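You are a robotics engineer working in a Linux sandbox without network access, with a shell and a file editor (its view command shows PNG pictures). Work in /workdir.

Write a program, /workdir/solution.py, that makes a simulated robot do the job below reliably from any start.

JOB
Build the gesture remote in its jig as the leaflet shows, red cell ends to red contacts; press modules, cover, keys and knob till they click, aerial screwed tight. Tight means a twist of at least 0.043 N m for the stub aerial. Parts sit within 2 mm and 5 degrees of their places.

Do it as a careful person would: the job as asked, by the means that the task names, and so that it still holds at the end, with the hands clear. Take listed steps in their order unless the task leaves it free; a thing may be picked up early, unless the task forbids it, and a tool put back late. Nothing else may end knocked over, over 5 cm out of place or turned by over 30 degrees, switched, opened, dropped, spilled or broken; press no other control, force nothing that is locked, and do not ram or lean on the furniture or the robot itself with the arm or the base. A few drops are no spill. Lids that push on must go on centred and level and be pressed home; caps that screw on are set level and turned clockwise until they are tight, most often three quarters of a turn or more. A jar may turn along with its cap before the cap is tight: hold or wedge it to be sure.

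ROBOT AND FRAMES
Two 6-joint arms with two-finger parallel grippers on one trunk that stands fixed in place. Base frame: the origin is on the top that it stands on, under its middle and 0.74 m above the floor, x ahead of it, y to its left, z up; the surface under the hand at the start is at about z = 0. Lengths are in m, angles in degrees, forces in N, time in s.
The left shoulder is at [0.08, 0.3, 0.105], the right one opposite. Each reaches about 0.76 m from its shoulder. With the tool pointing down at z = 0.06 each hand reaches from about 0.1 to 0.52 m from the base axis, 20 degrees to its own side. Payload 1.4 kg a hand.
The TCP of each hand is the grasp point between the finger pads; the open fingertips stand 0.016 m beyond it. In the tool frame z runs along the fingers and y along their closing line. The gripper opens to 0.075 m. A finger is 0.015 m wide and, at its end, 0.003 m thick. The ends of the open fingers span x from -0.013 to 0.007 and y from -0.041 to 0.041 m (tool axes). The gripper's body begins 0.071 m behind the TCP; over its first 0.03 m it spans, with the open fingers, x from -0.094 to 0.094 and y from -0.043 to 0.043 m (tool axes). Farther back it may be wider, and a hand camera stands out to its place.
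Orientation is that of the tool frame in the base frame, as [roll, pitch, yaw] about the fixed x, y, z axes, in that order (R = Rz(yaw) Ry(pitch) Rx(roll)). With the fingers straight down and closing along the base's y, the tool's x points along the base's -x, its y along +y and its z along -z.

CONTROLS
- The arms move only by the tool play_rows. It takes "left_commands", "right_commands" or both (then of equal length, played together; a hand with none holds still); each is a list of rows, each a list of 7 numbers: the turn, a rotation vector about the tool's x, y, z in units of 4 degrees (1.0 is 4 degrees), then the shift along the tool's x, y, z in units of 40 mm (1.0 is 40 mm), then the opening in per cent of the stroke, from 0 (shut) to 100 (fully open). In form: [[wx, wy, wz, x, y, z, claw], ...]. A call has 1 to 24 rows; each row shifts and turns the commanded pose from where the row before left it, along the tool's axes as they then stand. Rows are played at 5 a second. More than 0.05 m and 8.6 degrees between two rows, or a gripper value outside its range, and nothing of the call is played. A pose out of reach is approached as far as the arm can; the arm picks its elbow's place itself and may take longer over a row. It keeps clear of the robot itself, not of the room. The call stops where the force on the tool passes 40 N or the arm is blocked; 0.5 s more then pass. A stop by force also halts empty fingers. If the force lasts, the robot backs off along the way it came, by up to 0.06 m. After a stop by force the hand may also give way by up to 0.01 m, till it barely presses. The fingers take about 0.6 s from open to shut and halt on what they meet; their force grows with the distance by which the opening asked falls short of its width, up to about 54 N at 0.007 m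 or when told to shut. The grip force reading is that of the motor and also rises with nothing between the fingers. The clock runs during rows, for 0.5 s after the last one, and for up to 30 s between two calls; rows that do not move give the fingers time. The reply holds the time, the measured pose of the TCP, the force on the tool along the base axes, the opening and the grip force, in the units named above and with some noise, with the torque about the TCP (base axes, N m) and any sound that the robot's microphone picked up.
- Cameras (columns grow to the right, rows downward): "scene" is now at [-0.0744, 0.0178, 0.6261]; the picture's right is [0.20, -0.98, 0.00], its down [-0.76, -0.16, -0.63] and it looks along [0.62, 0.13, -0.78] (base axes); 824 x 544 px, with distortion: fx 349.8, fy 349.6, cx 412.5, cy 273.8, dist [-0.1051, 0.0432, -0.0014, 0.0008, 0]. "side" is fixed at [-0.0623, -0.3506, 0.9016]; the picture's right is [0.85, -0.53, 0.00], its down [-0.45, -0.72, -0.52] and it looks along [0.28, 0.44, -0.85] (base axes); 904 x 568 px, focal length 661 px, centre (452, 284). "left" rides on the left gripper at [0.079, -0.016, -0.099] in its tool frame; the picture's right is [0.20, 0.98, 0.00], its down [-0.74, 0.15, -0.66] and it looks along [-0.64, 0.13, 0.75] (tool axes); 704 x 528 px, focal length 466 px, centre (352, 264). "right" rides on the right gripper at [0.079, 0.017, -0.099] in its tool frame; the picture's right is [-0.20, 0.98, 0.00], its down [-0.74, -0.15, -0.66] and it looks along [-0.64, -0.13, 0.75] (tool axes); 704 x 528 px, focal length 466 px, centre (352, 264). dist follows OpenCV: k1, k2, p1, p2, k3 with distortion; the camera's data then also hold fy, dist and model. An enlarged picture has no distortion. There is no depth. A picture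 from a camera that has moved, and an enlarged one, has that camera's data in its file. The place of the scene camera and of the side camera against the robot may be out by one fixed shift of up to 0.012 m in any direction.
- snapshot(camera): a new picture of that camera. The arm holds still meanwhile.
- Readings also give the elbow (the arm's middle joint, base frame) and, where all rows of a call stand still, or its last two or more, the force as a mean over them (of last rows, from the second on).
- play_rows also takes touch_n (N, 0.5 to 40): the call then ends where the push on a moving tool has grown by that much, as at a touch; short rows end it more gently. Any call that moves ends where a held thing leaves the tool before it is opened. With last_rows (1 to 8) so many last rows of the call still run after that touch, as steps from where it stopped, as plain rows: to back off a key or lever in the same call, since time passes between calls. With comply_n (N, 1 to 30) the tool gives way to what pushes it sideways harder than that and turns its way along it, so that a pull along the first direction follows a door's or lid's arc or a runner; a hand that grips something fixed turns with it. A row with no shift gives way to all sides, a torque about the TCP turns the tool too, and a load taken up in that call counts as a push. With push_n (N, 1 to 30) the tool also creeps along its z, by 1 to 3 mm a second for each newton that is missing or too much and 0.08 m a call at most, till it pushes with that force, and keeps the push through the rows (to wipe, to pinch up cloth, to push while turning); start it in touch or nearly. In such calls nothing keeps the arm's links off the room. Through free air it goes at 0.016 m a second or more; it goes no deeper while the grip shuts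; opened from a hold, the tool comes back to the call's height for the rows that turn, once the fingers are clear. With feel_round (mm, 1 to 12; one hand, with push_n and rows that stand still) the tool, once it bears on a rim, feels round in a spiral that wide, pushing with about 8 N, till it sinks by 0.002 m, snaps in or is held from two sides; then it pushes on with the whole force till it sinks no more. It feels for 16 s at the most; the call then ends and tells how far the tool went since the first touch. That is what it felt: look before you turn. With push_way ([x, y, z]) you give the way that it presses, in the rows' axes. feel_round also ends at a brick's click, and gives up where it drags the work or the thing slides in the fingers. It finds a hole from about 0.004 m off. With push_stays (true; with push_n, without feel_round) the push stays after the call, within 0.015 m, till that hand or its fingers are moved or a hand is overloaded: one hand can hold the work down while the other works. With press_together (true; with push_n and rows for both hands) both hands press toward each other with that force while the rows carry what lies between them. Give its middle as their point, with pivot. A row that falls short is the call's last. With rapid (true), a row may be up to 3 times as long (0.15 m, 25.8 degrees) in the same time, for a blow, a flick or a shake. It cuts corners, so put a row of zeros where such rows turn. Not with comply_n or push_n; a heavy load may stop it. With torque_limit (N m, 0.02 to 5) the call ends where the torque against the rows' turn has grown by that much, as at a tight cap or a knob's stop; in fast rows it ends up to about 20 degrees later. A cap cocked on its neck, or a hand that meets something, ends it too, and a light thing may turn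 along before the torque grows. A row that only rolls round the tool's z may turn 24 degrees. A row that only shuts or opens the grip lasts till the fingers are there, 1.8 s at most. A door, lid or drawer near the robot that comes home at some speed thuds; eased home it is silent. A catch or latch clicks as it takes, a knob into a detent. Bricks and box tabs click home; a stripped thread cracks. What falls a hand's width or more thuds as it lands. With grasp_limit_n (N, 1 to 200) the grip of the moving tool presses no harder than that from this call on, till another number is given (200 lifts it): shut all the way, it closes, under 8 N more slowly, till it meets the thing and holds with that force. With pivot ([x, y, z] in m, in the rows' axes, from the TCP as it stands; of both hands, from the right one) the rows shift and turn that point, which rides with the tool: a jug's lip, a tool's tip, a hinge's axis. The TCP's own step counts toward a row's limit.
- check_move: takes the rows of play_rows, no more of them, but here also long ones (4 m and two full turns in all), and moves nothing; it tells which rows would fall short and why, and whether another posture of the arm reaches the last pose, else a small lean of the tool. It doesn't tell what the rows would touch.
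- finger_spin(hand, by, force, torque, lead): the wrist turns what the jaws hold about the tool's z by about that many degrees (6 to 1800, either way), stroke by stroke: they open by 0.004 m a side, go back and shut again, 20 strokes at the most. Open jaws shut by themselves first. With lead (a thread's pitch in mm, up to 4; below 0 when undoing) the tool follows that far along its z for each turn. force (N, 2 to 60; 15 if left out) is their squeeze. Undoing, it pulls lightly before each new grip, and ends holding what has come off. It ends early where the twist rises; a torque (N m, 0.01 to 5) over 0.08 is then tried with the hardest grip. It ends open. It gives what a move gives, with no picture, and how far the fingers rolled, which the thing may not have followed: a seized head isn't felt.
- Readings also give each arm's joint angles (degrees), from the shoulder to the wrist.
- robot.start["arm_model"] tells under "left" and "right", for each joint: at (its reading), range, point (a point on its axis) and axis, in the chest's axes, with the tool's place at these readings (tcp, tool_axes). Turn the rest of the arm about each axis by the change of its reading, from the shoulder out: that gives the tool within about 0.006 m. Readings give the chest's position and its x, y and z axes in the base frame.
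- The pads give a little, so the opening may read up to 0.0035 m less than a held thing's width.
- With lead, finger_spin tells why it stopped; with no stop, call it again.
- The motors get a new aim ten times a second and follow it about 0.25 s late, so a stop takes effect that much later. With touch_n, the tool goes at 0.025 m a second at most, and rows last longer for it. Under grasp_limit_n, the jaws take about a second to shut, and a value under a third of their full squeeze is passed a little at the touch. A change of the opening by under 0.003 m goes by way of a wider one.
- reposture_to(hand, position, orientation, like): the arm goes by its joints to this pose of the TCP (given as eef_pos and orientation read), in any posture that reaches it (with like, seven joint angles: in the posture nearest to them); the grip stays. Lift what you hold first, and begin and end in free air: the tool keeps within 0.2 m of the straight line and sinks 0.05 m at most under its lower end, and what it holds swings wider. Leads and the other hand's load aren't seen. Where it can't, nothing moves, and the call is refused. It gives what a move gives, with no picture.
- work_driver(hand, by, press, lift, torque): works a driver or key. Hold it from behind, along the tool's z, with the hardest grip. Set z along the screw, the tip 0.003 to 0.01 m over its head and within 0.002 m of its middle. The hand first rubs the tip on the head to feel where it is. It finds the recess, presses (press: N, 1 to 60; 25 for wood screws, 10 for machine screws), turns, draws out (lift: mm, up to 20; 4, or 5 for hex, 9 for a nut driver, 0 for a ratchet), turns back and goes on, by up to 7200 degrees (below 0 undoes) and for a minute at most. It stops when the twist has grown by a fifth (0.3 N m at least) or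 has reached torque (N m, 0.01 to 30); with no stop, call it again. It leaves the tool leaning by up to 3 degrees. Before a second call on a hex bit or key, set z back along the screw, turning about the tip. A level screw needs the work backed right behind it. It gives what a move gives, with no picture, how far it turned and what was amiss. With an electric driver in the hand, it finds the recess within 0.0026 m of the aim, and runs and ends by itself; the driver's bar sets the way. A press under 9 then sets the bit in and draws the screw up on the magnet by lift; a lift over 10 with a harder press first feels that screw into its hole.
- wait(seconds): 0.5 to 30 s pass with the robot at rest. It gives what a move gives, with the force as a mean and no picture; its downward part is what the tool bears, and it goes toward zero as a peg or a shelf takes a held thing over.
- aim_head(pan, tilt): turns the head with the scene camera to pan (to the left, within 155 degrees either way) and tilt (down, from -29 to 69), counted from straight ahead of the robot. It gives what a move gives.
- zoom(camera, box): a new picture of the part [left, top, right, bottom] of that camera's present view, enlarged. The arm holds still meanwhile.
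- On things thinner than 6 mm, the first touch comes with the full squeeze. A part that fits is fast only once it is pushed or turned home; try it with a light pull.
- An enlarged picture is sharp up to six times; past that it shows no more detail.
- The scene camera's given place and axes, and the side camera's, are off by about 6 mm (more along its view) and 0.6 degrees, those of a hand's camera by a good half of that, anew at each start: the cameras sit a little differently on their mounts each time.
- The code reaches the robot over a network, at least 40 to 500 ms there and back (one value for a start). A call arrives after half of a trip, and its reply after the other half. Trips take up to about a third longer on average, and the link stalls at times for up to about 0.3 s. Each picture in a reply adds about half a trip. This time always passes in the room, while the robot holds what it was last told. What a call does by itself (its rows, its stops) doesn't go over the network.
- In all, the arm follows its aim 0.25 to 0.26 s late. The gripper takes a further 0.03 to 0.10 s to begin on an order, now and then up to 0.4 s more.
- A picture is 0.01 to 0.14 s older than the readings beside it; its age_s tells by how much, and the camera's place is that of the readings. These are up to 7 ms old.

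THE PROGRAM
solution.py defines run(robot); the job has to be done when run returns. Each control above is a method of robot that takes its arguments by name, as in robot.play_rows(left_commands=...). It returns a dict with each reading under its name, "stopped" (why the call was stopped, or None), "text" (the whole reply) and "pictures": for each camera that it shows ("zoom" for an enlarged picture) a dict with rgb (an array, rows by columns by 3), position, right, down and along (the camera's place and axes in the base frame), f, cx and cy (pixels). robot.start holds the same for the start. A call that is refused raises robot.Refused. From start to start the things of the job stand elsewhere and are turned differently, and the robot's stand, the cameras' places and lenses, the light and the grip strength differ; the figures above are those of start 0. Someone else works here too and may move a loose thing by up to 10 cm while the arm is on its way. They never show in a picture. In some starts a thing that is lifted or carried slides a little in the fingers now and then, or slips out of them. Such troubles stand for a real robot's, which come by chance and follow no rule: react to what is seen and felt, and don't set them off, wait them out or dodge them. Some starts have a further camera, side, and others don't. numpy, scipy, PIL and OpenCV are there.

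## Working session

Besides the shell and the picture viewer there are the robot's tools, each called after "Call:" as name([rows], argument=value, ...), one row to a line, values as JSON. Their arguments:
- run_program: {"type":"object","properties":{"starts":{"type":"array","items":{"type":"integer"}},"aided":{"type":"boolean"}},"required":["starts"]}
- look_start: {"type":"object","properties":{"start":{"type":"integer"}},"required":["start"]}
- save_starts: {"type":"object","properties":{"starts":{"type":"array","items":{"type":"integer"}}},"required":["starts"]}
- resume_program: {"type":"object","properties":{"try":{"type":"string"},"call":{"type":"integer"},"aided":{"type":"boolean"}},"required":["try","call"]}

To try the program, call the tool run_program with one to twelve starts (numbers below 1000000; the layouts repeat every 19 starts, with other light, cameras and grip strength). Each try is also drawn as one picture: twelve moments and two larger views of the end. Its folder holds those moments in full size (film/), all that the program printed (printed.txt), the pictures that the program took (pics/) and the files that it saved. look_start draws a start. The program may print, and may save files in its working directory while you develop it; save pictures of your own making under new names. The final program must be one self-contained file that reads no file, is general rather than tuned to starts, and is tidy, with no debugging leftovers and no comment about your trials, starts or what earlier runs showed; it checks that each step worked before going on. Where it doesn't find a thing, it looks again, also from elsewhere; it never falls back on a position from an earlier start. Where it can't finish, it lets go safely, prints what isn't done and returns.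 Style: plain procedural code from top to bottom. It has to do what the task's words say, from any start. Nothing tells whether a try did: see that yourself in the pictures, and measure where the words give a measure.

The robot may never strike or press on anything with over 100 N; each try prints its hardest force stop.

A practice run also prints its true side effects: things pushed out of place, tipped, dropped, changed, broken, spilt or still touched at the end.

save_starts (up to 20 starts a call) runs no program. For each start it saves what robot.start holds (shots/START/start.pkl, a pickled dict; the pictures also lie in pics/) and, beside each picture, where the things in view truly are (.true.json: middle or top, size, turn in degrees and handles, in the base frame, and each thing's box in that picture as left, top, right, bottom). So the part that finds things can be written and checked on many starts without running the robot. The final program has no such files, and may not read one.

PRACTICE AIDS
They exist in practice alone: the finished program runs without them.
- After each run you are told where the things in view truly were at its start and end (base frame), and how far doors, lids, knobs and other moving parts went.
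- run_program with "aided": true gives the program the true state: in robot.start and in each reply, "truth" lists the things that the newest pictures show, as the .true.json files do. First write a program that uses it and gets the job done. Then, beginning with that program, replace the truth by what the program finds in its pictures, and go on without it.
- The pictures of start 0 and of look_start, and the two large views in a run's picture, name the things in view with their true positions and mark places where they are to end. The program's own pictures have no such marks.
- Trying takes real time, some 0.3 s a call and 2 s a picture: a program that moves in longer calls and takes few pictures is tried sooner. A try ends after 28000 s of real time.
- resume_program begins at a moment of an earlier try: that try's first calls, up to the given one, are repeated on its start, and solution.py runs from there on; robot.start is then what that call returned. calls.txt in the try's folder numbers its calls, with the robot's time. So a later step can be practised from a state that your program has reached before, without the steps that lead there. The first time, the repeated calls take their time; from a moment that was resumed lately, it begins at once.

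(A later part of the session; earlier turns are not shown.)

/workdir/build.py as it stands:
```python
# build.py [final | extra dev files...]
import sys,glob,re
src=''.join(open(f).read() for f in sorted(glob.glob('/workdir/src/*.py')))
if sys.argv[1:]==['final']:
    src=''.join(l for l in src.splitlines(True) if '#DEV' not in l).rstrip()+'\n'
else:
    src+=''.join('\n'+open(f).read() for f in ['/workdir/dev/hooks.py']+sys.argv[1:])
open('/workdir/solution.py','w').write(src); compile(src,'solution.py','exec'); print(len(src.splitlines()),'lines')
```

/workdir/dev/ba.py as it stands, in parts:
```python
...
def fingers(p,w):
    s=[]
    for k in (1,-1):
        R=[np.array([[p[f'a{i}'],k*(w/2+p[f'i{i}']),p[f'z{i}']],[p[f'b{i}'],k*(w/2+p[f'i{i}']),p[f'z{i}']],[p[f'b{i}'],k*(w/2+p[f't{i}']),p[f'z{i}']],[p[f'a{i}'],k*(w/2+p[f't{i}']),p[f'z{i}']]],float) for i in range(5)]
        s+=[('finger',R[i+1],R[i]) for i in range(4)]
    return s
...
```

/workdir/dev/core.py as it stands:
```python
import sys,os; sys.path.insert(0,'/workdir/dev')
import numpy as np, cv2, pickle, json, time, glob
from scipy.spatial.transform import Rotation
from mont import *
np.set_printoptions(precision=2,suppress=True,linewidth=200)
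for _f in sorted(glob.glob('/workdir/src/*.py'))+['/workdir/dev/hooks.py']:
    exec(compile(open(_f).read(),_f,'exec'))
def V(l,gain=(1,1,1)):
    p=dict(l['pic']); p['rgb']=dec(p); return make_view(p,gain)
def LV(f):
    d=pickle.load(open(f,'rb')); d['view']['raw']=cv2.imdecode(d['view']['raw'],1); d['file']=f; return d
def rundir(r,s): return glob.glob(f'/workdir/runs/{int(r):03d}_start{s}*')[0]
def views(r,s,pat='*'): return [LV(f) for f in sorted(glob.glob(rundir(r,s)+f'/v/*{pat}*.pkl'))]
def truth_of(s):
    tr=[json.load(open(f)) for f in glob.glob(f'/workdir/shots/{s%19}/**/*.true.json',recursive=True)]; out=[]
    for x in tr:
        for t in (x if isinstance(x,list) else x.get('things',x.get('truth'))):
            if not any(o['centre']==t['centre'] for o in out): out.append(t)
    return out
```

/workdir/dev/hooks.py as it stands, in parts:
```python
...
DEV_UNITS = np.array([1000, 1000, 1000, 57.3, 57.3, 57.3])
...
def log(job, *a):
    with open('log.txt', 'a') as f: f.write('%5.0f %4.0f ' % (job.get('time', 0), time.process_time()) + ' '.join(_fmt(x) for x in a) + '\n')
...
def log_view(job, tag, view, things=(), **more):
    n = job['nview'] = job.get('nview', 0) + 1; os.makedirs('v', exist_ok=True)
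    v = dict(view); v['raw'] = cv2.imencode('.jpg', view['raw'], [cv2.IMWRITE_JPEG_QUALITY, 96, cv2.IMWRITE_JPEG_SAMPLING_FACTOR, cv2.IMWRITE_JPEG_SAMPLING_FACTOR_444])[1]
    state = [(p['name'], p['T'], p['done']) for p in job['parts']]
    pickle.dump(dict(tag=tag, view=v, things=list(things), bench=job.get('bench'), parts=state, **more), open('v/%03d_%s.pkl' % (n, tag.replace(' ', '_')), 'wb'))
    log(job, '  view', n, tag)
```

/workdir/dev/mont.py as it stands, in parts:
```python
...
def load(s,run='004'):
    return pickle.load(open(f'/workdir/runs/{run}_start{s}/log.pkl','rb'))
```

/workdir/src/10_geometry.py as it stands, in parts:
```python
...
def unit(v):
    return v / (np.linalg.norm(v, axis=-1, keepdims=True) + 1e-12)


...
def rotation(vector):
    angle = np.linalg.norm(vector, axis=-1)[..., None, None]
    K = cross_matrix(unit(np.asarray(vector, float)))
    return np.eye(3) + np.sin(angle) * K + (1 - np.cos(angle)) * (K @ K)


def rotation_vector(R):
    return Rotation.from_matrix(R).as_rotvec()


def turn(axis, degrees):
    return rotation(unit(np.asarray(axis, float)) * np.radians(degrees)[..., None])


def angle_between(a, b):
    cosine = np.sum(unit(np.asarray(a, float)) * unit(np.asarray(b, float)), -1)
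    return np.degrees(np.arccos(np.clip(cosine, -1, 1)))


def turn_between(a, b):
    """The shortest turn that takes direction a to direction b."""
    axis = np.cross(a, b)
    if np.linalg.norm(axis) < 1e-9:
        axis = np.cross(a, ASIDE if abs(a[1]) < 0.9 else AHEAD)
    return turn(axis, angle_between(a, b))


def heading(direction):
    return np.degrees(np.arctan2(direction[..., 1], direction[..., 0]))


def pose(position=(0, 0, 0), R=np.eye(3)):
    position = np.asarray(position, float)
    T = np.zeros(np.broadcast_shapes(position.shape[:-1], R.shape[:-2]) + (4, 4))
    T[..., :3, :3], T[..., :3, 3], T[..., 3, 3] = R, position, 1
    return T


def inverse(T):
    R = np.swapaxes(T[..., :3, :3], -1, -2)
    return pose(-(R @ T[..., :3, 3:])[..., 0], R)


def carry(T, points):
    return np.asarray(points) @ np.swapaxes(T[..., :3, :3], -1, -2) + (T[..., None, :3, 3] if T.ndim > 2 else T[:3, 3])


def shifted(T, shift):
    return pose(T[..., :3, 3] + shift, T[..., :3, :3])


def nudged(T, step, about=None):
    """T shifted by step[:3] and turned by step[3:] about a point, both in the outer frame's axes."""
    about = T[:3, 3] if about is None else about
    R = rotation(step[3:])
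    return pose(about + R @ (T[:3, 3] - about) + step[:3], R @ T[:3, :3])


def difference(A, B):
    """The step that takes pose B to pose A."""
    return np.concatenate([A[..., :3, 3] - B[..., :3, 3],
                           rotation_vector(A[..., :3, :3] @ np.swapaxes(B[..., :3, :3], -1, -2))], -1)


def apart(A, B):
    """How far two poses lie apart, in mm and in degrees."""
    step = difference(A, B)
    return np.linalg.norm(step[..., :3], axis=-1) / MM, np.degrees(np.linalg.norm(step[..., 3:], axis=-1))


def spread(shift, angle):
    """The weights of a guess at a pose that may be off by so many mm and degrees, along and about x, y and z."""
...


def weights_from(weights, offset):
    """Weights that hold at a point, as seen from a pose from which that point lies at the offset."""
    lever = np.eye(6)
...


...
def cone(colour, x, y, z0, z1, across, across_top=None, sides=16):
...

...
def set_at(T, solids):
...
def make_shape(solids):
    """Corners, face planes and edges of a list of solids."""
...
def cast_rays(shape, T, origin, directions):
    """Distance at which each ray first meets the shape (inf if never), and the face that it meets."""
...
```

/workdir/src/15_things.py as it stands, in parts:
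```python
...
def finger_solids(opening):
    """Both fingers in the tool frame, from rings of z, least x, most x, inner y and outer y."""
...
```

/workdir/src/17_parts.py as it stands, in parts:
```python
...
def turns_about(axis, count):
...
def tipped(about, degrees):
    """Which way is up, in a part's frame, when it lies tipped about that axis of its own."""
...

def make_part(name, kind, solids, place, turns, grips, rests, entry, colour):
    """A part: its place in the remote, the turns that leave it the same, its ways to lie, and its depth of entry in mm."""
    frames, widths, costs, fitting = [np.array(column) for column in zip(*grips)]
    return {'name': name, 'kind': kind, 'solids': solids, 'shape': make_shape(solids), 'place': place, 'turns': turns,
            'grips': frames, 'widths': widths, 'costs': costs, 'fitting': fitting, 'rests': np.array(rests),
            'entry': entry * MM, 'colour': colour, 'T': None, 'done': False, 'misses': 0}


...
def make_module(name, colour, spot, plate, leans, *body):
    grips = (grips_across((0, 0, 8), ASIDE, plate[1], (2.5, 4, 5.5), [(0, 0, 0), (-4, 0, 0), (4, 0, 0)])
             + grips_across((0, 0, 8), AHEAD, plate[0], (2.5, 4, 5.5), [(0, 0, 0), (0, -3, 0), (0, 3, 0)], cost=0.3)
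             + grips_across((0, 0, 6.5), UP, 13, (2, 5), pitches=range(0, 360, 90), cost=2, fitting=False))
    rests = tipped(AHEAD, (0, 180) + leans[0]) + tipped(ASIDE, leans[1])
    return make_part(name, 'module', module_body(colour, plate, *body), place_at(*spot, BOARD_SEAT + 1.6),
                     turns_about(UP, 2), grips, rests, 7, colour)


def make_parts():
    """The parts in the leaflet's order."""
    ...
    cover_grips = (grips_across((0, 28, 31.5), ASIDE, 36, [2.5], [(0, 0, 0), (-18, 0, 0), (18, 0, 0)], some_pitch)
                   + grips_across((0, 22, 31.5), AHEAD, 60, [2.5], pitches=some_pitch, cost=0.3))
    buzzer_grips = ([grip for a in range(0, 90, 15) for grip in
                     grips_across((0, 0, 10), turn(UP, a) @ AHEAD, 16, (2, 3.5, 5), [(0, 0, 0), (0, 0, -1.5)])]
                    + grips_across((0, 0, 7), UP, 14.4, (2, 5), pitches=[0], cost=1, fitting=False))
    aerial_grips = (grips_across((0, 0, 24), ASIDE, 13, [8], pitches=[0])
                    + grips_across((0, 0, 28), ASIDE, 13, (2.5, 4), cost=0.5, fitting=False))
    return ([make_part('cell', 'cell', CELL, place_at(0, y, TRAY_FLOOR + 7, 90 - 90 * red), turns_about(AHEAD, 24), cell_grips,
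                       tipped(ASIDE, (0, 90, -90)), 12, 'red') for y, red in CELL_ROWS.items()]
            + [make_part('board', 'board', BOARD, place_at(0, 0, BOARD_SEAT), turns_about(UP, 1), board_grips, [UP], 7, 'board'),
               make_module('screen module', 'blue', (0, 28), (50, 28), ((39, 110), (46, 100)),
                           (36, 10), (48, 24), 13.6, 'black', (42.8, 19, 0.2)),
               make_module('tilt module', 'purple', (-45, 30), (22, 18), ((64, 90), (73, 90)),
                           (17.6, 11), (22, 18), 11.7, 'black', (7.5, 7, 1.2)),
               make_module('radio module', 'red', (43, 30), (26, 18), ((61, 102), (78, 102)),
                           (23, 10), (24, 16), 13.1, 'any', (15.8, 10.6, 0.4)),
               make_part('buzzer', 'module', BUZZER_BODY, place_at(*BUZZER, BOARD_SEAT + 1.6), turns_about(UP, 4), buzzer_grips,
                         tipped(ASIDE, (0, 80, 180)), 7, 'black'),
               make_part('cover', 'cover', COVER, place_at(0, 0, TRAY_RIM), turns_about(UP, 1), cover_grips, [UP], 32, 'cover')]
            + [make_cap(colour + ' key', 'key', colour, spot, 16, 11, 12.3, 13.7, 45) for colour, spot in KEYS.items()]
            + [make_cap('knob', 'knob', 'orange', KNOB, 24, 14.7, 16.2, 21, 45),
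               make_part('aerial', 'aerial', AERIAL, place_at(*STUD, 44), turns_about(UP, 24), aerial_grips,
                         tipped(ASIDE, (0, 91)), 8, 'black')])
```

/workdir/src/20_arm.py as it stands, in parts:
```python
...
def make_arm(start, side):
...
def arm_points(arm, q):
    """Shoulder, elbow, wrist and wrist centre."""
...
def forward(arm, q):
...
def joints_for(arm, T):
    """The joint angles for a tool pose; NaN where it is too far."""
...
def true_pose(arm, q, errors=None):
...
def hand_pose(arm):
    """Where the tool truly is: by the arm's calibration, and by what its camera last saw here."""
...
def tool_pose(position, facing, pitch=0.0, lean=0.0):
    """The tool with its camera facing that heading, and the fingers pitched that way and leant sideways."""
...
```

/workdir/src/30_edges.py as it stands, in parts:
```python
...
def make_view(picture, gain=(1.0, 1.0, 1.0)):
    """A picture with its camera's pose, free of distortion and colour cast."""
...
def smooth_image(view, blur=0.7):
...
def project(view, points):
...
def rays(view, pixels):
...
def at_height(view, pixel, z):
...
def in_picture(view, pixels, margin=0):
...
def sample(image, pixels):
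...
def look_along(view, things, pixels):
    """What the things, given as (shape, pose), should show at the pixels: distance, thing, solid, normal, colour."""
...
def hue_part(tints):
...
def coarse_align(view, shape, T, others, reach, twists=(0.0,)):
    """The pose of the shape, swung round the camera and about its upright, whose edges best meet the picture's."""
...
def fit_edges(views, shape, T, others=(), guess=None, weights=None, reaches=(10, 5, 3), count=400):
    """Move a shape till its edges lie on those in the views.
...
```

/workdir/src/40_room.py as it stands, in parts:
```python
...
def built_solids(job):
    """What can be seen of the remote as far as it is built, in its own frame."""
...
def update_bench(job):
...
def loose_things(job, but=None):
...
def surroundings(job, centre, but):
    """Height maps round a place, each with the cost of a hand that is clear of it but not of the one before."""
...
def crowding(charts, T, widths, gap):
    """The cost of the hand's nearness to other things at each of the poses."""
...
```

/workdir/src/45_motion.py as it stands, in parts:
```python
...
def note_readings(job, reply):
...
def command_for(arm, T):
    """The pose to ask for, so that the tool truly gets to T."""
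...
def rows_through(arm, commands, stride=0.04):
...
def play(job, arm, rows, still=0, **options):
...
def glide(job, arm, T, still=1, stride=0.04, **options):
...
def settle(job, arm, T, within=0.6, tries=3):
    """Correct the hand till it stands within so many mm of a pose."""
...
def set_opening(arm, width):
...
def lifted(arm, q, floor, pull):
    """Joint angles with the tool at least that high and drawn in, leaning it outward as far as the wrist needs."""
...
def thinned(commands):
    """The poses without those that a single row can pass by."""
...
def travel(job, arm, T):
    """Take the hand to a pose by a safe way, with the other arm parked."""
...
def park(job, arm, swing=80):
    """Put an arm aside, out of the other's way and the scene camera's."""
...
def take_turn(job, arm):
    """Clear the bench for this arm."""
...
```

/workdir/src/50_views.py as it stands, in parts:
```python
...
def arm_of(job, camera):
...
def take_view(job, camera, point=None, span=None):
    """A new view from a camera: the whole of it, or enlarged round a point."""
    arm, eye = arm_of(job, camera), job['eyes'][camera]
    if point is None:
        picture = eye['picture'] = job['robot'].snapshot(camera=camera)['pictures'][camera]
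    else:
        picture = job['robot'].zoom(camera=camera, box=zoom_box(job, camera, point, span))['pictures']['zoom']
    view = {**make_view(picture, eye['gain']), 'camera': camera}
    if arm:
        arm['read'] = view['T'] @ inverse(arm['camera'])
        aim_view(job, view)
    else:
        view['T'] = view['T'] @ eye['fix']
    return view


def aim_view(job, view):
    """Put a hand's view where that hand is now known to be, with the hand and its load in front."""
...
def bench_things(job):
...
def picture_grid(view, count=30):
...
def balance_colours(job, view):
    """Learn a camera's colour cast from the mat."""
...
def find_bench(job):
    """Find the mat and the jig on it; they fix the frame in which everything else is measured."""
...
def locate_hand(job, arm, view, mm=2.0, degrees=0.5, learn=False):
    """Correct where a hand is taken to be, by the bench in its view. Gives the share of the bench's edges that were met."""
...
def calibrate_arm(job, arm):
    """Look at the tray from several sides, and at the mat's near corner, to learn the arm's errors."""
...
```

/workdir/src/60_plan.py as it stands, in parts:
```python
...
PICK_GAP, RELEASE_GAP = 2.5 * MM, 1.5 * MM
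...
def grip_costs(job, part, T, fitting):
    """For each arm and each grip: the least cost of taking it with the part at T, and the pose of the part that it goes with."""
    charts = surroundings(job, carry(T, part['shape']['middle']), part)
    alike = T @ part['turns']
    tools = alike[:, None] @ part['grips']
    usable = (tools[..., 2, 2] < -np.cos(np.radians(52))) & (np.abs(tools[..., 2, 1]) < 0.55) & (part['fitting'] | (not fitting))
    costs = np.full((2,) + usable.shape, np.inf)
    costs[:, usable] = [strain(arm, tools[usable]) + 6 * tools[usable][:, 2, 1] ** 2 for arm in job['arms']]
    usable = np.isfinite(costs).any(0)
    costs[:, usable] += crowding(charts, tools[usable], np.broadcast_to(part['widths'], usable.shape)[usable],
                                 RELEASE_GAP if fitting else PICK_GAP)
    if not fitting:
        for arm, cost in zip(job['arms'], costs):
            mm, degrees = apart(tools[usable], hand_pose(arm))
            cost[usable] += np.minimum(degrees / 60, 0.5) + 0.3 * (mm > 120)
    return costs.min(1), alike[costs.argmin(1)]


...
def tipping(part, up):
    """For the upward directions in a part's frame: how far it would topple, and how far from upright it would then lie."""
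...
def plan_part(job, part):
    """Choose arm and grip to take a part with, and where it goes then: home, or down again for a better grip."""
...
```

```bash
cd /workdir
python - <<'E'
s=open('src/17_parts.py').read()
s=s.replace("def make_part(name, kind, solids, place, turns, grips, rests, entry, colour):","def make_part(name, kind, solids, place, turns, grips, rests, entry, colour, leans=()):")
s=s.replace("'rests': np.array(rests),\n","'rests': np.array(rests),\n            'lies': list(rests) + list(leans), ").replace("list(leans),             'entry'","list(leans), 'entry'")
s=s.replace("turns_about(UP, 2), grips, rests, 7, colour)","turns_about(UP, 2), grips, rests, 7, colour, tipped(AHEAD, [19]))")
s=s.replace("tipped(ASIDE, (0, 90, -90)), 12, 'red') for","tipped(ASIDE, (0, 90, -90)), 12, 'red', tipped(ASIDE, (-48, -24, 24, 48))) for")
s=s.replace("cover_grips, [UP], 32, 'cover')]","cover_grips, [UP], 32, 'black',\n                         tipped(AHEAD, (-13, 13)) + tipped(ASIDE, (-11, 11)))]")
open('src/17_parts.py','w').write(s)
s=open('src/60_plan.py').read()
s=s.replace("""    usable = (tools[..., 2, 2] < -np.cos(np.radians(52))) & (np.abs(tools[..., 2, 1]) < 0.55) & (part['fitting'] | (not fitting))
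""","""    usable = ((angle_between(tools[..., :3, 2], -UP) < (32 if fitting else 52)) & (np.abs(tools[..., 2, 1]) < 0.55)
              & (part['fitting'] | (not fitting)))
""")
open('src/60_plan.py','w').write(s)
E
cat > src/55_find.py <<'E'
# ---------------------------------------------------------------- finding the parts

LIGHT = {'black': (0.1, 1.9), 'white': (0.6, 1.6), 'mat': (0.45, 1.5), 'wood': (0.35, 1.5), 'tray': (0.4, 1.4)}
PART_COLOURS = ('red', 'orange', 'yellow', 'green', 'blue', 'purple', 'white', 'black', 'board', 'brass')
LOOKS_LIKE = {'cover': 'black', 'finger': 'black', 'tray': 'white', 'jig': 'wood', 'rim': 'wood', 'grey': 'any'}


def colour_shares(image, names):
    """For each pixel, how likely it is to show each of the colours, in full light or in brownish shade."""
    tints, light, odds = np.log(image + DARKNESS), image.sum(-1, keepdims=True), {}
    for name in names:
        colour = np.array(COLOURS[name], np.float32)
        shade = np.clip(light / colour.sum(), *LIGHT.get(name, (0.3, 1.6)))
        expected = colour * shade * np.minimum(shade, 1) ** np.array([-0.15, 0, 0.25], np.float32)
        width = np.float32(0.1 + 0.17 * np.linalg.norm(hue_part(np.log(colour + DARKNESS))) + 0.08 * (name == 'black'))
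        odds[name] = 0.1 / width / (1 + np.sum((tints - np.log(expected + DARKNESS)) ** 2, -1) / width ** 2) ** 3
    total = sum(odds.values()) + 0.002
    return {name: value / total for name, value in odds.items()}


def set_exposure(job, view):
    """Scale a view's brightness so that mat and table look as they should."""
    grid = picture_grid(view, 24)
    _, _, _, normal, expected = look_along(view, bench_things(job) + loose_things(job) + view['in front'], grid)
    seen = sample(cv2.blur(view['raw'], (5, 5)).astype(np.float32), grid) * view['gain']
    off = np.linalg.norm(hue_part(np.log((seen + DARKNESS) / (expected + DARKNESS))), axis=1)
    usable = (normal[:, 2] > 0.9) & (off < 0.2) & (expected.sum(1) > 250)
    if usable.sum() > 15:
        view['gain'] = view['gain'] / np.float32(np.percentile(seen[usable].sum(1) / expected[usable].sum(1), 60))


def outline_mask(view, things, grow):
    mask = np.zeros(view['size'][::-1], np.uint8)
    for shape, T in things:
        points = carry(T, shape['corners'])
        pixels, ahead = project(view, points), carry(inverse(view['T']), points)[:, 2] > 0.02
        for ring in shape['rings']:
            if ahead[ring].all():
                cv2.fillConvexPoly(mask, cv2.convexHull(np.clip(pixels[ring], -2e4, 2e4).astype(np.int32)), 1)
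    return cv2.dilate(mask, np.ones((2 * int(grow) + 1,) * 2, np.uint8)) > 0


def robot_things(job):
    """Rough shapes of the arms, their foot plates and the head's post."""
    solids = [cone('any', 0, 0, 0, 45, 105), cone('any', 0, 0, 0, 450, 50)]
    things = []
    for arm in job['arms']:
        foot = arm['foot'] + np.r_[arm['errors'][6:8], 0]
        solids += [box('any', *foot[:2] / MM, 0, 5, 85, 210), cone('any', *foot[:2] / MM, 0, 140, 90)]
        joints = arm_points(arm, joints_for(arm, arm['read']))
        for a, b in zip(joints, np.r_[joints[1:], carry(hand_pose(arm), [[-0.044, 0, -0.06]])]):
            solids += set_at(pose(a, turn_between(UP, b - a)), [cone('any', 0, 0, -45, np.linalg.norm(b - a) / MM + 45, 110, sides=8)])
        things.append((make_shape(finger_solids(arm['opening']) + PALM + [box('any', 40, 0, -140, -90, 130, 70)]), hand_pose(arm)))
    return things + [(make_shape(solids), np.eye(4))]


def unexplained_patches(job, view):
    """Patches in a view that have a part's colour and are no known thing: colour, middle, size in m."""
    shares = colour_shares(smooth_image(view), PART_COLOURS + ('mat', 'wood'))
    scale = view['f'] / max(view['T'][2, 3], 0.1)
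    known = outline_mask(view, loose_things(job), 3 * MM * scale + 1) | outline_mask(view, view['in front'], 4)
    robot = outline_mask(view, [] if view['in front'] else robot_things(job), 2)
    built = built_solids(job)
    patches = []
    for colour in {part['colour'] for part in job['parts'] if not part['done']}:
        same = [solid for solid in built if LOOKS_LIKE.get(solid[0], solid[0]) in (colour, 'any')
                or (solid[0], colour) == ('board', 'green')]
        mask = (shares[colour] > 0.5) & ~known & ~(robot & (colour in ('black', 'white')))
        if same:
            mask &= ~outline_mask(view, [(make_shape(same), job['bench'])], 2.5 * MM * scale + 1)
        _, _, stats, middles = cv2.connectedComponentsWithStats(mask.astype(np.uint8))
        for (_, _, wide, high, area), middle in zip(stats[1:], middles[1:]):
            point = at_height(view, middle, MAT_TOP)
            metres = carry(inverse(view['T']), point)[2] / view['f']
            largest = max(part['shape']['radius'] for part in job['parts'] if part['colour'] == colour and not part['done'])
            on_bench = point[0] > 0 and abs(point[1]) < 0.72 and carry(inverse(job['bench']), point)[1] < 0.2
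            if on_bench and metres > 0 and area >= 4 and 25 * MM ** 2 < area * metres ** 2 < 7 * largest ** 2:
                patches.append({'colour': colour, 'pixel': middle, 'point': point, 'size': max(wide, high) * metres,
                                'area': area * metres ** 2})
    return sorted(patches, key=lambda patch: -patch['area'])


def evidence_maps(job, view, part, pixels, cell):
    """For each of a part's colours: how much the pixels speak for it and against the ground."""
    image = sample(smooth_image(view, max(0.5, 0.4 * cell)), pixels)
    own = {LOOKS_LIKE.get(name, name) for name in part['shape']['colours']}
    shares = colour_shares(image, PART_COLOURS + ('mat', 'wood'))
    ground = shares['mat'] + shares['wood']
    usable = in_picture(view, pixels, 1) & (sample(outline_mask(view, view['in front'], 2).astype(np.float32), pixels) < 0.5)
    maps = {name: 0.6 - 1.2 * ground if name == 'any' else 1.5 * shares[name] - 0.5 - 0.5 * ground for name in own}
    if 'board' in maps:
        maps['board'] = maps['board'] + 1.5 * shares['green']
    if 'green' in maps:
        maps['green'] = maps['green'] + 1.5 * shares['board']
    return {name: (value * usable).astype(np.float32) for name, value in maps.items()}


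def painted(view, part, T, pixels):
    """Which of the pixels a part at T would show in each of its colours."""
    distance, face = cast_rays(part['shape'], T, view['T'][:3, 3], rays(view, pixels.reshape(-1, 2)))
    names = np.array([LOOKS_LIKE.get(name, name) for name in part['shape']['colours']])[part['shape']['owner'][face]]
    return {name: ((names == name) & np.isfinite(distance)).reshape(pixels.shape[:2]).astype(np.float32) for name in set(names)}


def pixel_window(middle, cell, half):
    steps = np.arange(-half, half + 1) * cell
    return np.stack(np.meshgrid(steps, steps), -1) + middle


def resting_pose(view, part, R, pixel, level):
    """A part turned by R, with its middle at the pixel and its lowest point at the level."""
    shape = part['shape']
    rise = -((shape['corners'] - shape['middle']) @ R[2]).min()
    return pose(at_height(view, pixel, level + rise), R) @ pose(-shape['middle'])


def lowest(part, T):
    return carry(T, part['shape']['corners'])[:, 2].min()


def agreement(job, view, part, T):
    """How much of the view a part at T explains, in square mm, and what share of its own outline that is."""
    middle = carry(T, part['shape']['middle'])
    metres = np.linalg.norm(middle - view['T'][:3, 3]) / view['f']
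    cell = 1.2 * part['shape']['radius'] / metres / 24
    pixels = pixel_window(project(view, middle), cell, 24)
    maps, masks = evidence_maps(job, view, part, pixels, cell), painted(view, part, T, pixels)
    total = sum((maps[name] * mask).sum() for name, mask in masks.items())
    shown = sum(((maps[name] != 0) * mask).sum() for name, mask in masks.items())
    return total * (cell * metres / MM) ** 2, total / max(shown, 0.4 * sum(mask.sum() for mask in masks.values()), 1)


def bore_forward(view, part, T):
    """Turn a cap's pose end for end if the end that faces the camera says so."""
    height = part['shape']['high'][2]
    facing = T[:3, 2] @ unit(view['T'][:3, 3] - T[:3, 3])
    ring = carry(turns_about(UP, 16), np.array([[1.0, 0, 0], [2.0, 0, 0], [4.8, 0, 0], [5.8, 0, 0]]) * MM)
    light = sample(smooth_image(view), project(view, carry(T, ring + UP * height * (facing > 0)))).sum(-1)
    hollow = np.median(light[:, :2]) < 0.85 * np.median(light[:, 2:])
    if abs(facing) > 0.25 and hollow != (facing < 0):
        return T @ pose(UP * height, turn(ASIDE, 180))
    return T


def refine(job, view, part, T):
    """Fit a loose part's edges; if it seems to rest on the mat or table, hold it to that. Gives the pose and the share met."""
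    shape, near = part['shape'], arm_of(job, view['camera']) is not None
    others = bench_things(job) + loose_things(job, part)
    size = view['f'] / np.linalg.norm(T[:3, 3] - view['T'][:3, 3]) * MM
    reaches = [int(np.clip(r * size, 2, 24)) for r in ((7, 4, 2, 1) if shape['radius'] > 0.05 else (2.2, 1.2, 0.7))]
    free = near or shape['radius'] > 0.05
    middle = T[:3, :3] @ shape['middle']
    T, share, _ = fit_edges([view], shape, T, others, T, weights_from(spread([20, 20, 10 if free else 1], [7, 7, 12]), middle),
                            reaches, 250)
    topple, rests = tipping(part, T[2, :3])[0], carry(part['turns'], part['rests']).reshape(-1, 3)
    level = min((0.0, MAT_TOP), key=lambda z: abs(z - lowest(part, T)))
    guess, slack = T, [20, 20, 10 if free else 1, 7, 7]
    if topple < (3 if shape['radius'] > 0.05 else 7):
        rest = rests[angle_between(rests, T[2, :3]).argmin()]
        if len(part['turns']) > 12:
            fine = carry(pose(R=rotation(np.arange(360)[:, None] * rotation_vector(part['turns'][1, :3, :3]) / 15)), part['rests'])
            rest = fine.reshape(-1, 3)[angle_between(fine.reshape(-1, 3), T[2, :3]).argmin()]
        guess = nudged(T, np.r_[0, 0, 0, rotation_vector(turn_between(T[:3, :3] @ rest, UP))], carry(T, shape['middle']))
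        slack[3:] = [1.0, 1.0]
    if abs(lowest(part, guess) - level) < 5 * MM:
        guess, slack[2] = shifted(guess, UP * (level - lowest(part, guess))), 1.5 if near else 1.0
    weights = weights_from(spread(slack[:3], slack[3:] + [12]), middle)
    return fit_edges([view], shape, T, others, guess, weights, reaches[-2:], 250)[:2]


def search(job, view, part, pixel, reach):
    """The likeliest pose of a part within some metres of a pixel, lying any way. Gives a dict, or None."""
    shape = part['shape']
    distance = look_along(view, bench_things(job), pixel[None])[0][0]
    ground = view['T'][:3, 3] + rays(view, pixel) * min(distance, 2.0)
    cell = 1.25 * shape['radius'] * view['f'] / np.linalg.norm(ground - view['T'][:3, 3]) / 14
    slack = int(np.ceil(reach / (1.25 * shape['radius'] / 14)))
    maps = evidence_maps(job, view, part, pixel_window(pixel, cell, 14 + slack), cell)
    window, trials = pixel_window(pixel, cell, 14), []
    for index, up in enumerate(part['lies']):
        same = np.sum(carry(part['turns'], up[None])[:, 0] @ up > 0.999)
        for facing in np.arange(0, 360 / same, 15):
            R = turn(UP, facing) @ turn_between(up, UP)
            masks = painted(view, part, resting_pose(view, part, R, pixel, ground[2]), window)
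            scores = sum(cv2.matchTemplate(maps[name], mask, cv2.TM_CCORR) for name, mask in masks.items())
            _, score, _, at = cv2.minMaxLoc(scores)
            trials.append((score, index, R, pixel + (np.array(at) - slack) * cell))
    trials.sort(key=lambda trial: -trial[0])
    tried, found = [], []
    for score, index, R, middle in trials:
        if score < 0.7 * trials[0][0] or score <= 0 or len(tried) == 4:
            break
        if all(angle_between(R[2], other[2]) > 15 or np.abs(R - other).max() > 0.8 for other in tried):
            tried.append(R)
            distance = look_along(view, bench_things(job), middle[None])[0][0]
            level = view['T'][2, 3] + rays(view, middle)[2] * min(distance, 2.0)
            T, share = refine(job, view, part, resting_pose(view, part, R, middle, level))
            area, fill = agreement(job, view, part, T)
            found.append({'part': part, 'T': T, 'share': share, 'fill': fill, 'score': area * (0.6 + share)})
    best = max(found, key=lambda one: one['score'], default=None)
    log(job, '  search', part['name'], [(round(f['score']), round(float(f['share']), 2), round(float(f['fill']), 2), round(float(angle_between(f['T'][:3, 2], UP)))) for f in found])  #DEV
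    if best is None or best['share'] < 0.22 or best['fill'] < 0.35:
        return None
    if part['kind'] in ('key', 'knob'):
        best['T'] = bore_forward(view, part, best['T'])
    return best


def well_in_view(view, part, T):
    pixels = project(view, carry(T, part['shape']['corners']))
    return in_picture(view, pixels, 3).mean() > (0.6 if part['shape']['radius'] > 0.05 else 0.97)


def explain_view(job, view):
    """Give the unexplained patches in a view to the loose parts that suit them best."""
    patches, taken = unexplained_patches(job, view)[:10], []
    for patch in patches:
        if taken and outline_mask(view, taken, 4)[tuple(np.round(patch['pixel'][::-1]).astype(int))]:
            continue
        loose = [part for part in job['parts'] if not part['done'] and all(arm['held'] is not part for arm in job['arms'])]
        loose.sort(key=lambda part: (part['T'] is None, -np.linalg.norm(part['T'][:3, 3] - patch['point']) if part['T'] is not None else 0))
        kinds = {part['name']: part for part in loose if patch['colour'] in [LOOKS_LIKE.get(c, c) for c in part['shape']['colours']]
                 and 0.004 < patch['area'] / part['shape']['radius'] ** 2 < 7
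                 and (part['colour'] == patch['colour'] or part['shape']['radius'] < 0.05)}
        found = [search(job, view, part, patch['pixel'], 0.9 * part['shape']['radius']) for part in kinds.values()]
        best = max([one for one in found if one], key=lambda one: one['score'], default=None)
        if best:
            part = best['part']
            taken.append((part['shape'], best['T']))
            if well_in_view(view, part, best['T']) and (part['T'] is None or best['share'] * best['fill'] > 0.25):
                part['T'] = best['T']
                log(job, 'found', part['name'], carry(best['T'], part['shape']['middle']) / MM, angle_between(best['T'][:3, 2], UP), best['share'], best['fill'])  #DEV


def scan(job, camera, wanted):
    """Look over all that a camera sees, with a closer look at each unexplained patch, till the wanted parts are found."""
    view = take_view(job, camera)
    if job['eyes'][camera]['gain'] is None:
        balance_colours(job, view)
    set_exposure(job, view)
    log_view(job, 'scan ' + camera, view, loose_things(job))  #DEV
    looked = []
    for patch in unexplained_patches(job, view)[:30]:
        missing = {part['colour'] for part in job['parts'] if part['T'] is None and not part['done']}
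        known = outline_mask(view, loose_things(job), 3)[tuple(np.round(patch['pixel'][::-1]).astype(int))]
        if all(part['T'] is not None for part in wanted):
            return
        if patch['colour'] in missing and not known and all(np.linalg.norm(patch['point'] - point) > 0.025 for point in looked):
            looked.append(patch['point'])
            close = take_view(job, camera, patch['point'], max(0.09, 1.5 * patch['size']))
            set_exposure(job, close)
            explain_view(job, close)
            log_view(job, 'close ' + patch['colour'], close, loose_things(job))  #DEV


def aim_head(job, pan):
    note_readings(job, job['robot'].aim_head(pan=pan, tilt=55))


def survey(job, wanted):
    """Look for parts: with the head, then with the arms put elsewhere, and at last with the hands' cameras."""
    def missing():
        return any(part['T'] is None for part in wanted)

    for swing in (80, 10):
        for arm in job['arms'] if missing() else []:
            park(job, arm, swing)
        for pan in (0, 32, -32):
            if missing():
                aim_head(job, pan)
                scan(job, 'scene', wanted)
    return not missing()


E
cat > src/70_skills.py <<'E'
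# ---------------------------------------------------------------- taking, carrying and fitting

GRIP_FORCE = 25


def above(arm, T, rise):
    """A pose that far over T, leant outward if the arm needs it."""
    q = joints_for(arm, command_for(arm, T))[None]
    return arm['fix'] @ true_pose(arm, lifted(arm, q, forward(arm, q)[0, 2, 3] + rise, np.zeros(1))[0])


def look_at(job, arm, part):
    """Measure a loose part, and what lies near it, from the hand. False if it is not there."""
    shape = part['shape']
    middle, big = carry(part['T'], shape['middle']), shape['radius'] > 0.05
    view = take_view(job, arm['side']) if big else take_view(job, arm['side'], middle, 0.06 + shape['radius'])
    set_exposure(job, view)
    locate_hand(job, arm, view, 2.0, 0.4)
    if big:
        T, share = refine(job, view, part, coarse_align(view, shape, part['T'], bench_things(job), 30, (-3, 0, 3)))
        found = {'T': T} if share > 0.22 and agreement(job, view, part, T)[1] > 0.35 else None
    else:
        found = search(job, view, part, project(view, middle), 0.022)
    log(job, 'look', part['name'], found and (carry(found['T'], shape['middle']) - middle) / MM, found and angle_between(found['T'][:3, 2], UP), found and lowest(part, found['T']) / MM)  #DEV
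    part['T'] = found['T'] if found else None
    log_view(job, 'look ' + part['name'], view, loose_things(job))  #DEV
    if found:
        gap = min((lowest(part, part['T']) - level for level in (0.0, MAT_TOP)), key=abs)
        if abs(gap) < 4 * MM:
            arm['fix'], part['T'] = pose(-gap * UP) @ arm['fix'], shifted(part['T'], -gap * UP)
            aim_view(job, view)
    return found is not None


def pick_up(job, part):
    """Take a part, and give the plan for it."""
    looked = None
    for _ in range(5):
        plan = plan_part(job, part)
        arm, target = plan['arm'], plan['from'] @ part['grips'][plan['grip']]
        width = part['widths'][plan['grip']]
        rise = max(0.03, carry(part['T'], part['shape']['corners'])[:, 2].max() + 0.015 - (target[2, 3] - FINGERTIP))
        mm, degrees = apart(hand_pose(arm), shifted(target, rise * UP))
        log(job, 'plan', part['name'], arm['side'], plan['cost'], plan['home'], 'tilt', angle_between(target[:3, 2], -UP), mm, degrees)  #DEV
        if looked is arm and mm < 20 and degrees < 25:
            break
        take_turn(job, arm)
        set_opening(arm, width + 0.012)
        travel(job, arm, above(arm, target, rise))
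        if not look_at(job, arm, part):
            raise RuntimeError('the %s is not where it was' % part['name'])
        looked = arm
    else:
        raise RuntimeError('found no steady way to grip the %s' % part['name'])
    charts = surroundings(job, target[:3, 3], part)
    gap = next((gap for gap in (0.005, 0.0035) if crowding(charts, target[None], np.array([width]), gap)[0] < 1), PICK_GAP)
    set_opening(arm, width + 2 * gap)
    settle(job, arm, above(arm, target, rise - 0.006), 1.5, 1)
    glide(job, arm, shifted(target, 0.012 * UP), stride=0.015)
    glide(job, arm, target, touch_n=10)
    log(job, 'down', difference(hand_pose(arm), target) * DEV_UNITS)  #DEV
    settle(job, arm, target, 1.2, 1)
    arm['claw'] = 0.0
    play(job, arm, [], 3, grasp_limit_n=GRIP_FORCE)
    log(job, 'grip', width / MM, arm['opening'] / MM, difference(hand_pose(arm), target) * DEV_UNITS)  #DEV
    if not -4 * MM < arm['opening'] - width < 2 * MM:
        let_go(job, arm, width + 2 * gap)
        raise RuntimeError('the fingers missed the %s' % part['name'])
    off = carry(inverse(hand_pose(arm)), target[:3, 3]) * [1, 0, 1]
    arm['held'], arm['in hand'] = part, pose(off) @ inverse(part['grips'][plan['grip']])
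    part['T'] = None
    glide(job, arm, above(arm, target, 0.03), 0, 0.015)
    return plan


def let_go(job, arm, opening, rise=0.035):
    set_opening(arm, opening)
    arm['held'] = None
    play(job, arm, [], 2)
    glide(job, arm, shifted(hand_pose(arm), 0.015 * UP), 0, 0.008)
    glide(job, arm, above(arm, hand_pose(arm), rise - 0.015))


def look_in_hand(job, arm, mm=2.0, degrees=5.0):
    """Measure how the held part lies in the fingers."""
    part, hand = arm['held'], hand_pose(arm)
    shape, big = part['shape'], part['shape']['radius'] > 0.05
    middle = carry(hand @ arm['in hand'], shape['middle'])
    view = take_view(job, arm['side']) if big else take_view(job, arm['side'], middle, 0.02 + 1.6 * shape['radius'])
    hand = hand_pose(arm)
    guess, others = hand @ arm['in hand'], bench_things(job)
    axes = np.kron(np.eye(2), hand[:3, :3])
    weights = weights_from(axes @ spread([mm, 0.8, mm], [1.5, degrees, 1.5]) @ axes.T, hand[:3, 3] + 0.012 * hand[:3, 2] - guess[:3, 3])
    size = view['f'] / 0.14 * MM
    T = coarse_align(view, shape, guess, others, int(2.5 * mm * size))
    T, share, _ = fit_edges([view], shape, T, others, guess, weights, [max(2, int(r * size)) for r in (1.8, 1.0, 0.5, 0.4)])
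    log(job, 'in hand', part['name'], share, difference(inverse(hand) @ T, arm['in hand']) * DEV_UNITS, 'w', arm['opening'] / MM)  #DEV
    log_view(job, 'hand ' + part['name'], view, [(shape, T)] + view['in front'])  #DEV
    if share > 0.2:
        arm['in hand'] = inverse(hand) @ T
    return view, share


def tool_for(arm, goal, like):
    """The tool pose that puts the held part at the goal; a round part is turned so that the tool stands as in like."""
    turns = arm['held']['turns']
    if len(turns) > 12:
        turns = pose(R=rotation(np.arange(720)[:, None] * rotation_vector(turns[1, :3, :3]) / 30))
    tools = goal @ turns @ inverse(arm['in hand'])
    return tools[apart(tools, like)[1].argmin()]


def part_error(arm, goal):
    """How far the held part is from a goal, in mm along the base axes."""
    return ((hand_pose(arm) @ arm['in hand'])[:3, 3] - goal[:3, 3]) / MM


def push(job, arm, force, rows, **options):
    down = hand_pose(arm)[:3, :3].T @ -UP
    return play(job, arm, [], rows, push_n=force, push_way=[float(x) for x in down], **options)


def put_down(job, plan):
    """Set the held part down where the plan says."""
    arm = plan['arm']
    part = arm['held']
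    target = plan['to'] @ part['grips'][plan['grip']]
    travel(job, arm, above(arm, target, 0.03))
    look_in_hand(job, arm)
    laid = target @ arm['in hand']
    target = shifted(target, UP * (lowest(part, plan['to']) - lowest(part, laid)))
    glide(job, arm, shifted(target, 0.008 * UP), stride=0.015)
    glide(job, arm, target, touch_n=6)
    part['T'] = hand_pose(arm) @ arm['in hand']
    let_go(job, arm, part['widths'][plan['grip']] + 0.012)
    look_at(job, arm, part)


E
cat > src/90_run.py <<'E'
# ---------------------------------------------------------------- the job

def begin(robot):
    start = robot.start
    job = {'robot': robot, 'arms': [make_arm(start, side) for side in ('left', 'right')], 'parts': make_parts(),
           'eyes': {name: {'picture': picture, 'gain': None, 'fix': np.eye(4)} for name, picture in start['pictures'].items()}}
    update_bench(job)
    for arm in job['arms']:
        q = joints_for(arm, arm['read'])[None]
        raised = lifted(arm, q, 0.19, np.array([0.1]))
        aside = joints_for(arm, tool_pose(arm['foot'] + turn(UP, 80 * arm['outward']) @ [0.23, 0, 0.19], 80 * arm['outward'], 25))
        way = np.vstack([np.linspace(q[0], raised[0], 6), np.linspace(raised[0], aside, 16)])
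        play(job, arm, rows_through(arm, thinned(forward(arm, way))))
        arm['parked'] = 80
    for pan in (0, 20, -20):
        aim_head(job, pan)
        if find_bench(job):
            return job
    raise RuntimeError('the jig was not found')


E
python - <<'E'
s=open('/workdir/src/50_views.py').read()
s=s.replace("make_view(picture, eye['gain'])","make_view(picture, (1, 1, 1) if eye['gain'] is None else eye['gain'])")
open('/workdir/src/50_views.py','w').write(s)
E
cat > dev/x1.py <<'E'
NAMES={'red-tipped cell':'cell','main board':'board','remote cover':'cover','speed knob':'knob'}
def tname(t): return NAMES.get(t['name'],t['name'].replace(' cap',''))
def run(robot):
    job=begin(robot); truth=robot.start.get('truth',[])
    survey(job,job['parts'])
    for t in truth:
        ps=[p for p in job['parts'] if p['name']==tname(t) and p['T'] is not None]
        if not ps: print('MISSING',t['name'],t['centre'],t['tilt']); continue
        p=min(ps,key=lambda p:np.linalg.norm(carry(p['T'],p['shape']['middle'])-t['centre']))
        log(job,'cmp',p['name'],(carry(p['T'],p['shape']['middle'])-t['centre'])/MM,t['tilt'],angle_between(p['T'][:3,2],UP),t['yaw'],heading(p['T'][:3,0]))
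    for arm in job['arms']: calibrate_arm(job,arm)
    for part in job['parts']:
        if part['T'] is None: continue
        try:
            plan=plan_part(job,part); arm=plan['arm']; target=plan['from']@part['grips'][plan['grip']]
            rise = max(0.03, carry(part['T'], part['shape']['corners'])[:, 2].max() + 0.015 - (target[2, 3] - FINGERTIP))
            take_turn(job,arm); set_opening(arm,part['widths'][plan['grip']]+.012); travel(job,arm,above(arm,target,rise)); look_at(job,arm,part)
        except RuntimeError as e: log(job,'ERR',part['name'],e)
    for arm in job['arms']: park(job,arm)
E
python build.py dev/x1.py && cat > dev/t14.py <<'E'
from core import *
cams=pickle.load(open('dev/cams.pkl','rb'))
import types
for s in range(19):
    st=pickle.load(open(f'shots/{s}/start.pkl','rb')); pic=st['pictures']['scene']
    rb=types.SimpleNamespace(snapshot=lambda camera:{'pictures':{camera:pic}},zoom=lambda **k:{'pictures':{'zoom':pic}})
    job={'robot':rb,'arms':[make_arm(st,h) for h in('left','right')],'parts':make_parts(),'eyes':{n:{'picture':p,'gain':None,'fix':np.eye(4)} for n,p in st['pictures'].items()}}
    update_bench(job); os.chdir('/tmp'); ok=find_bench(job); v=take_view(job,'scene'); set_exposure(job,v); t=time.time(); P=unexplained_patches(job,v); os.chdir('/workdir')
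    print(s,ok,job['bench'][:2,3]*1000,round(float(heading(job['bench'][:3,0])),1),cams[s,'scene'][1][:2,3],v['gain'],len(P),' '.join(p['colour'][:3] for p in P))
E
python dev/t14.py
```

```text
1742 lines
0 True [337.6  172.28] -90.0 [0.35 0.16] [1.21 1.24 1.42] 63 bla boa blu blu yel bla ora yel bla bla whi pur bla whi bla bla bla whi bla pur bla gre whi bla red whi gre bla whi red blu red bla whi yel red whi bla whi bla bla gre whi whi whi bla bla bla whi bla bla whi whi whi bla yel red whi whi whi whi whi whi
1 True [375.66  39.17] -90.7 [0.35 0.06] [1.2  1.22 1.33] 60 bla boa bla bla blu whi whi ora whi whi pur bla whi bla whi red whi pur blu gre whi whi whi bla whi bla bla boa whi whi red gre bla bla bla red bla whi bla whi whi boa whi red red bla whi whi whi whi whi whi whi whi whi whi whi whi whi whi
2 True [355.66   7.57] -90.4 [0.35 0.01] [1.06 1.4  1.75] 69 bla boa bla blu bla yel bla bla yel ora bla bla pur whi blu whi whi boa gre bla red bla bla pur whi red yel red red bla boa gre gre whi whi bla red bla bla gre bla whi bla bla whi whi gre whi whi whi bla gre whi bla ora whi whi gre bla whi whi whi whi whi whi whi whi bla blu
3 True [307.3   66.72] -90.1 [0.3  0.06] [0.99 1.   1.12] 44 bla boa blu bla bla bla bla pur whi blu whi bla pur red red bla red bla red bla gre bla bla bla whi bla bla bla bla whi gre yel whi whi yel bla whi bla bla whi whi whi whi whi
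4 True [345.34 -44.72] -89.5 [ 0.35 -0.04] [0.87 0.92 1.05] 44 bla boa bla bla bla bla yel yel bla ora blu whi whi blu bla bla whi whi bla red pur red red bla red yel gre bla whi bla bla whi bla gre yel bla whi bla whi bla whi bla whi bla
5 True [346.72  51.5 ] -90.4 [0.35 0.01] [1.25 1.31 1.44] 62 bla boa bla bla bla bla yel yel bla bla blu yel bla bla bla yel ora pur whi bla whi yel bla bla yel whi red pur whi bla red blu yel gre red bla whi whi bla bla bla gre bla red yel bla bla bla bla bla bla red yel bla whi whi whi bla bla whi whi bla
6 True [362.13  57.49] -90.0 [0.35 0.06] [1.39 1.49 1.7 ] 55 bla boa bla blu bla ora bla bla yel bla whi bla pur whi whi pur gre bla bla red blu red yel red whi bla gre whi bla red whi red bla bla bla boa bla bla bla bla whi whi gre boa whi whi bla whi bla whi whi whi whi whi bla
7 True [330.22  52.25] -90.2 [0.35 0.06] [1.   1.07 1.13] 66 bla boa bla bla bla bla blu bla gre whi bla ora bla whi pur bla yel bla yel bla bla yel boa bla whi bla whi red pur bla red red whi gre whi yel bla bla bla whi red bla whi whi bla bla bla blu bla whi gre whi red gre bla boa bla whi bla whi whi whi whi whi boa bla
8 True [340.75   9.34] -90.6 [0.35 0.01] [1.06 1.11 1.23] 52 bla boa bla bla bla blu bla bla bla yel ora yel pur whi bla bla bla bla blu whi whi pur red whi red gre red bla gre red bla bla yel bla bla bla bla whi bla gre red bla whi bla whi bla whi bla whi whi bla gre
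9 True [ 337.79 -137.54] -90.3 [ 0.35 -0.14] [1.17 1.28 1.44] 32 bla boa blu bla ora whi bla pur bla bla pur whi bla red whi whi red whi whi red whi gre bla bla red whi bla red bla bla bla whi
10 True [356.81 -38.27] -90.2 [ 0.35 -0.04] [0.98 1.07 1.24] 41 bla boa bla bla bla blu ora bla bla bla pur blu whi whi whi whi pur red red yel bla gre bla red bla whi red red bla bla bla bla bla bla gre boa bla whi whi whi whi
11 True [ 370.47 -251.05] -89.9 [ 0.35 -0.24] [1.25 1.27 1.39] 46 boa bla bla bla whi blu bla ora pur blu bla bla red red red red bla whi pur bla bla whi bla gre bla bla bla red bla bla bla bla bla red bla gre bla whi bla whi bla bla whi whi bla whi
12 True [352.77 -48.72] -90.4 [ 0.35 -0.04] [1.22 1.3  1.46] 44 bla boa bla bla bla blu bla yel yel ora bla pur bla yel bla blu whi whi bla pur whi red whi red gre bla bla red red gre bla red bla bla bla bla bla bla bla whi bla bla bla whi
13 True [341.7  -37.37] -89.7 [ 0.35 -0.04] [1.12 1.21 1.38] 48 bla boa bla bla blu bla yel bla ora pur bla bla bla bla bla pur red red bla bla blu red whi bla bla whi bla bla bla whi whi bla bla whi bla whi whi gre yel bla whi red red bla bla whi bla bla
14 True [345.25 -43.92] -89.9 [ 0.35 -0.04] [1.39 1.4  1.52] 42 bla boa bla bla bla blu ora whi bla bla bla bla pur yel blu bla bla red red pur red whi gre whi whi bla red whi bla gre bla bla yel bla bla bla whi red boa bla whi whi
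15 True [337.25  -0.82] -90.6 [0.35 0.01] [1.01 1.07 1.21] 47 bla boa bla bla blu bla bla bla ora bla whi pur whi whi bla blu whi bla red pur red bla whi gre bla bla red whi yel whi red red whi gre whi bla bla bla bla bla bla bla whi whi whi whi red
16 True [354.77 -30.8 ] -89.5 [ 0.35 -0.04] [1.2  1.29 1.44] 48 bla boa bla bla bla yel yel ora bla pur bla blu bla whi whi whi bla pur blu bla bla red whi red red whi boa gre yel bla whi bla bla bla bla gre whi red bla whi bla bla bla whi whi whi bla whi
17 True [363.29 -42.91] -90.3 [ 0.35 -0.04] [1.1  1.17 1.29] 45 bla boa bla bla blu bla yel bla bla yel pur bla blu bla whi whi ora pur red bla whi gre red red whi red bla gre bla whi bla yel bla bla bla bla bla whi whi whi whi whi whi bla bla
18 True [364.23  68.19] -90.0 [0.35 0.06] [1.31 1.35 1.5 ] 57 bla boa blu bla yel blu bla ora bla bla pur whi bla whi blu bla whi yel bla pur whi red bla red red bla gre bla red yel bla bla red bla bla bla bla boa bla bla whi whi gre bla whi bla whi whi whi bla bla bla bla whi whi bla whi
```

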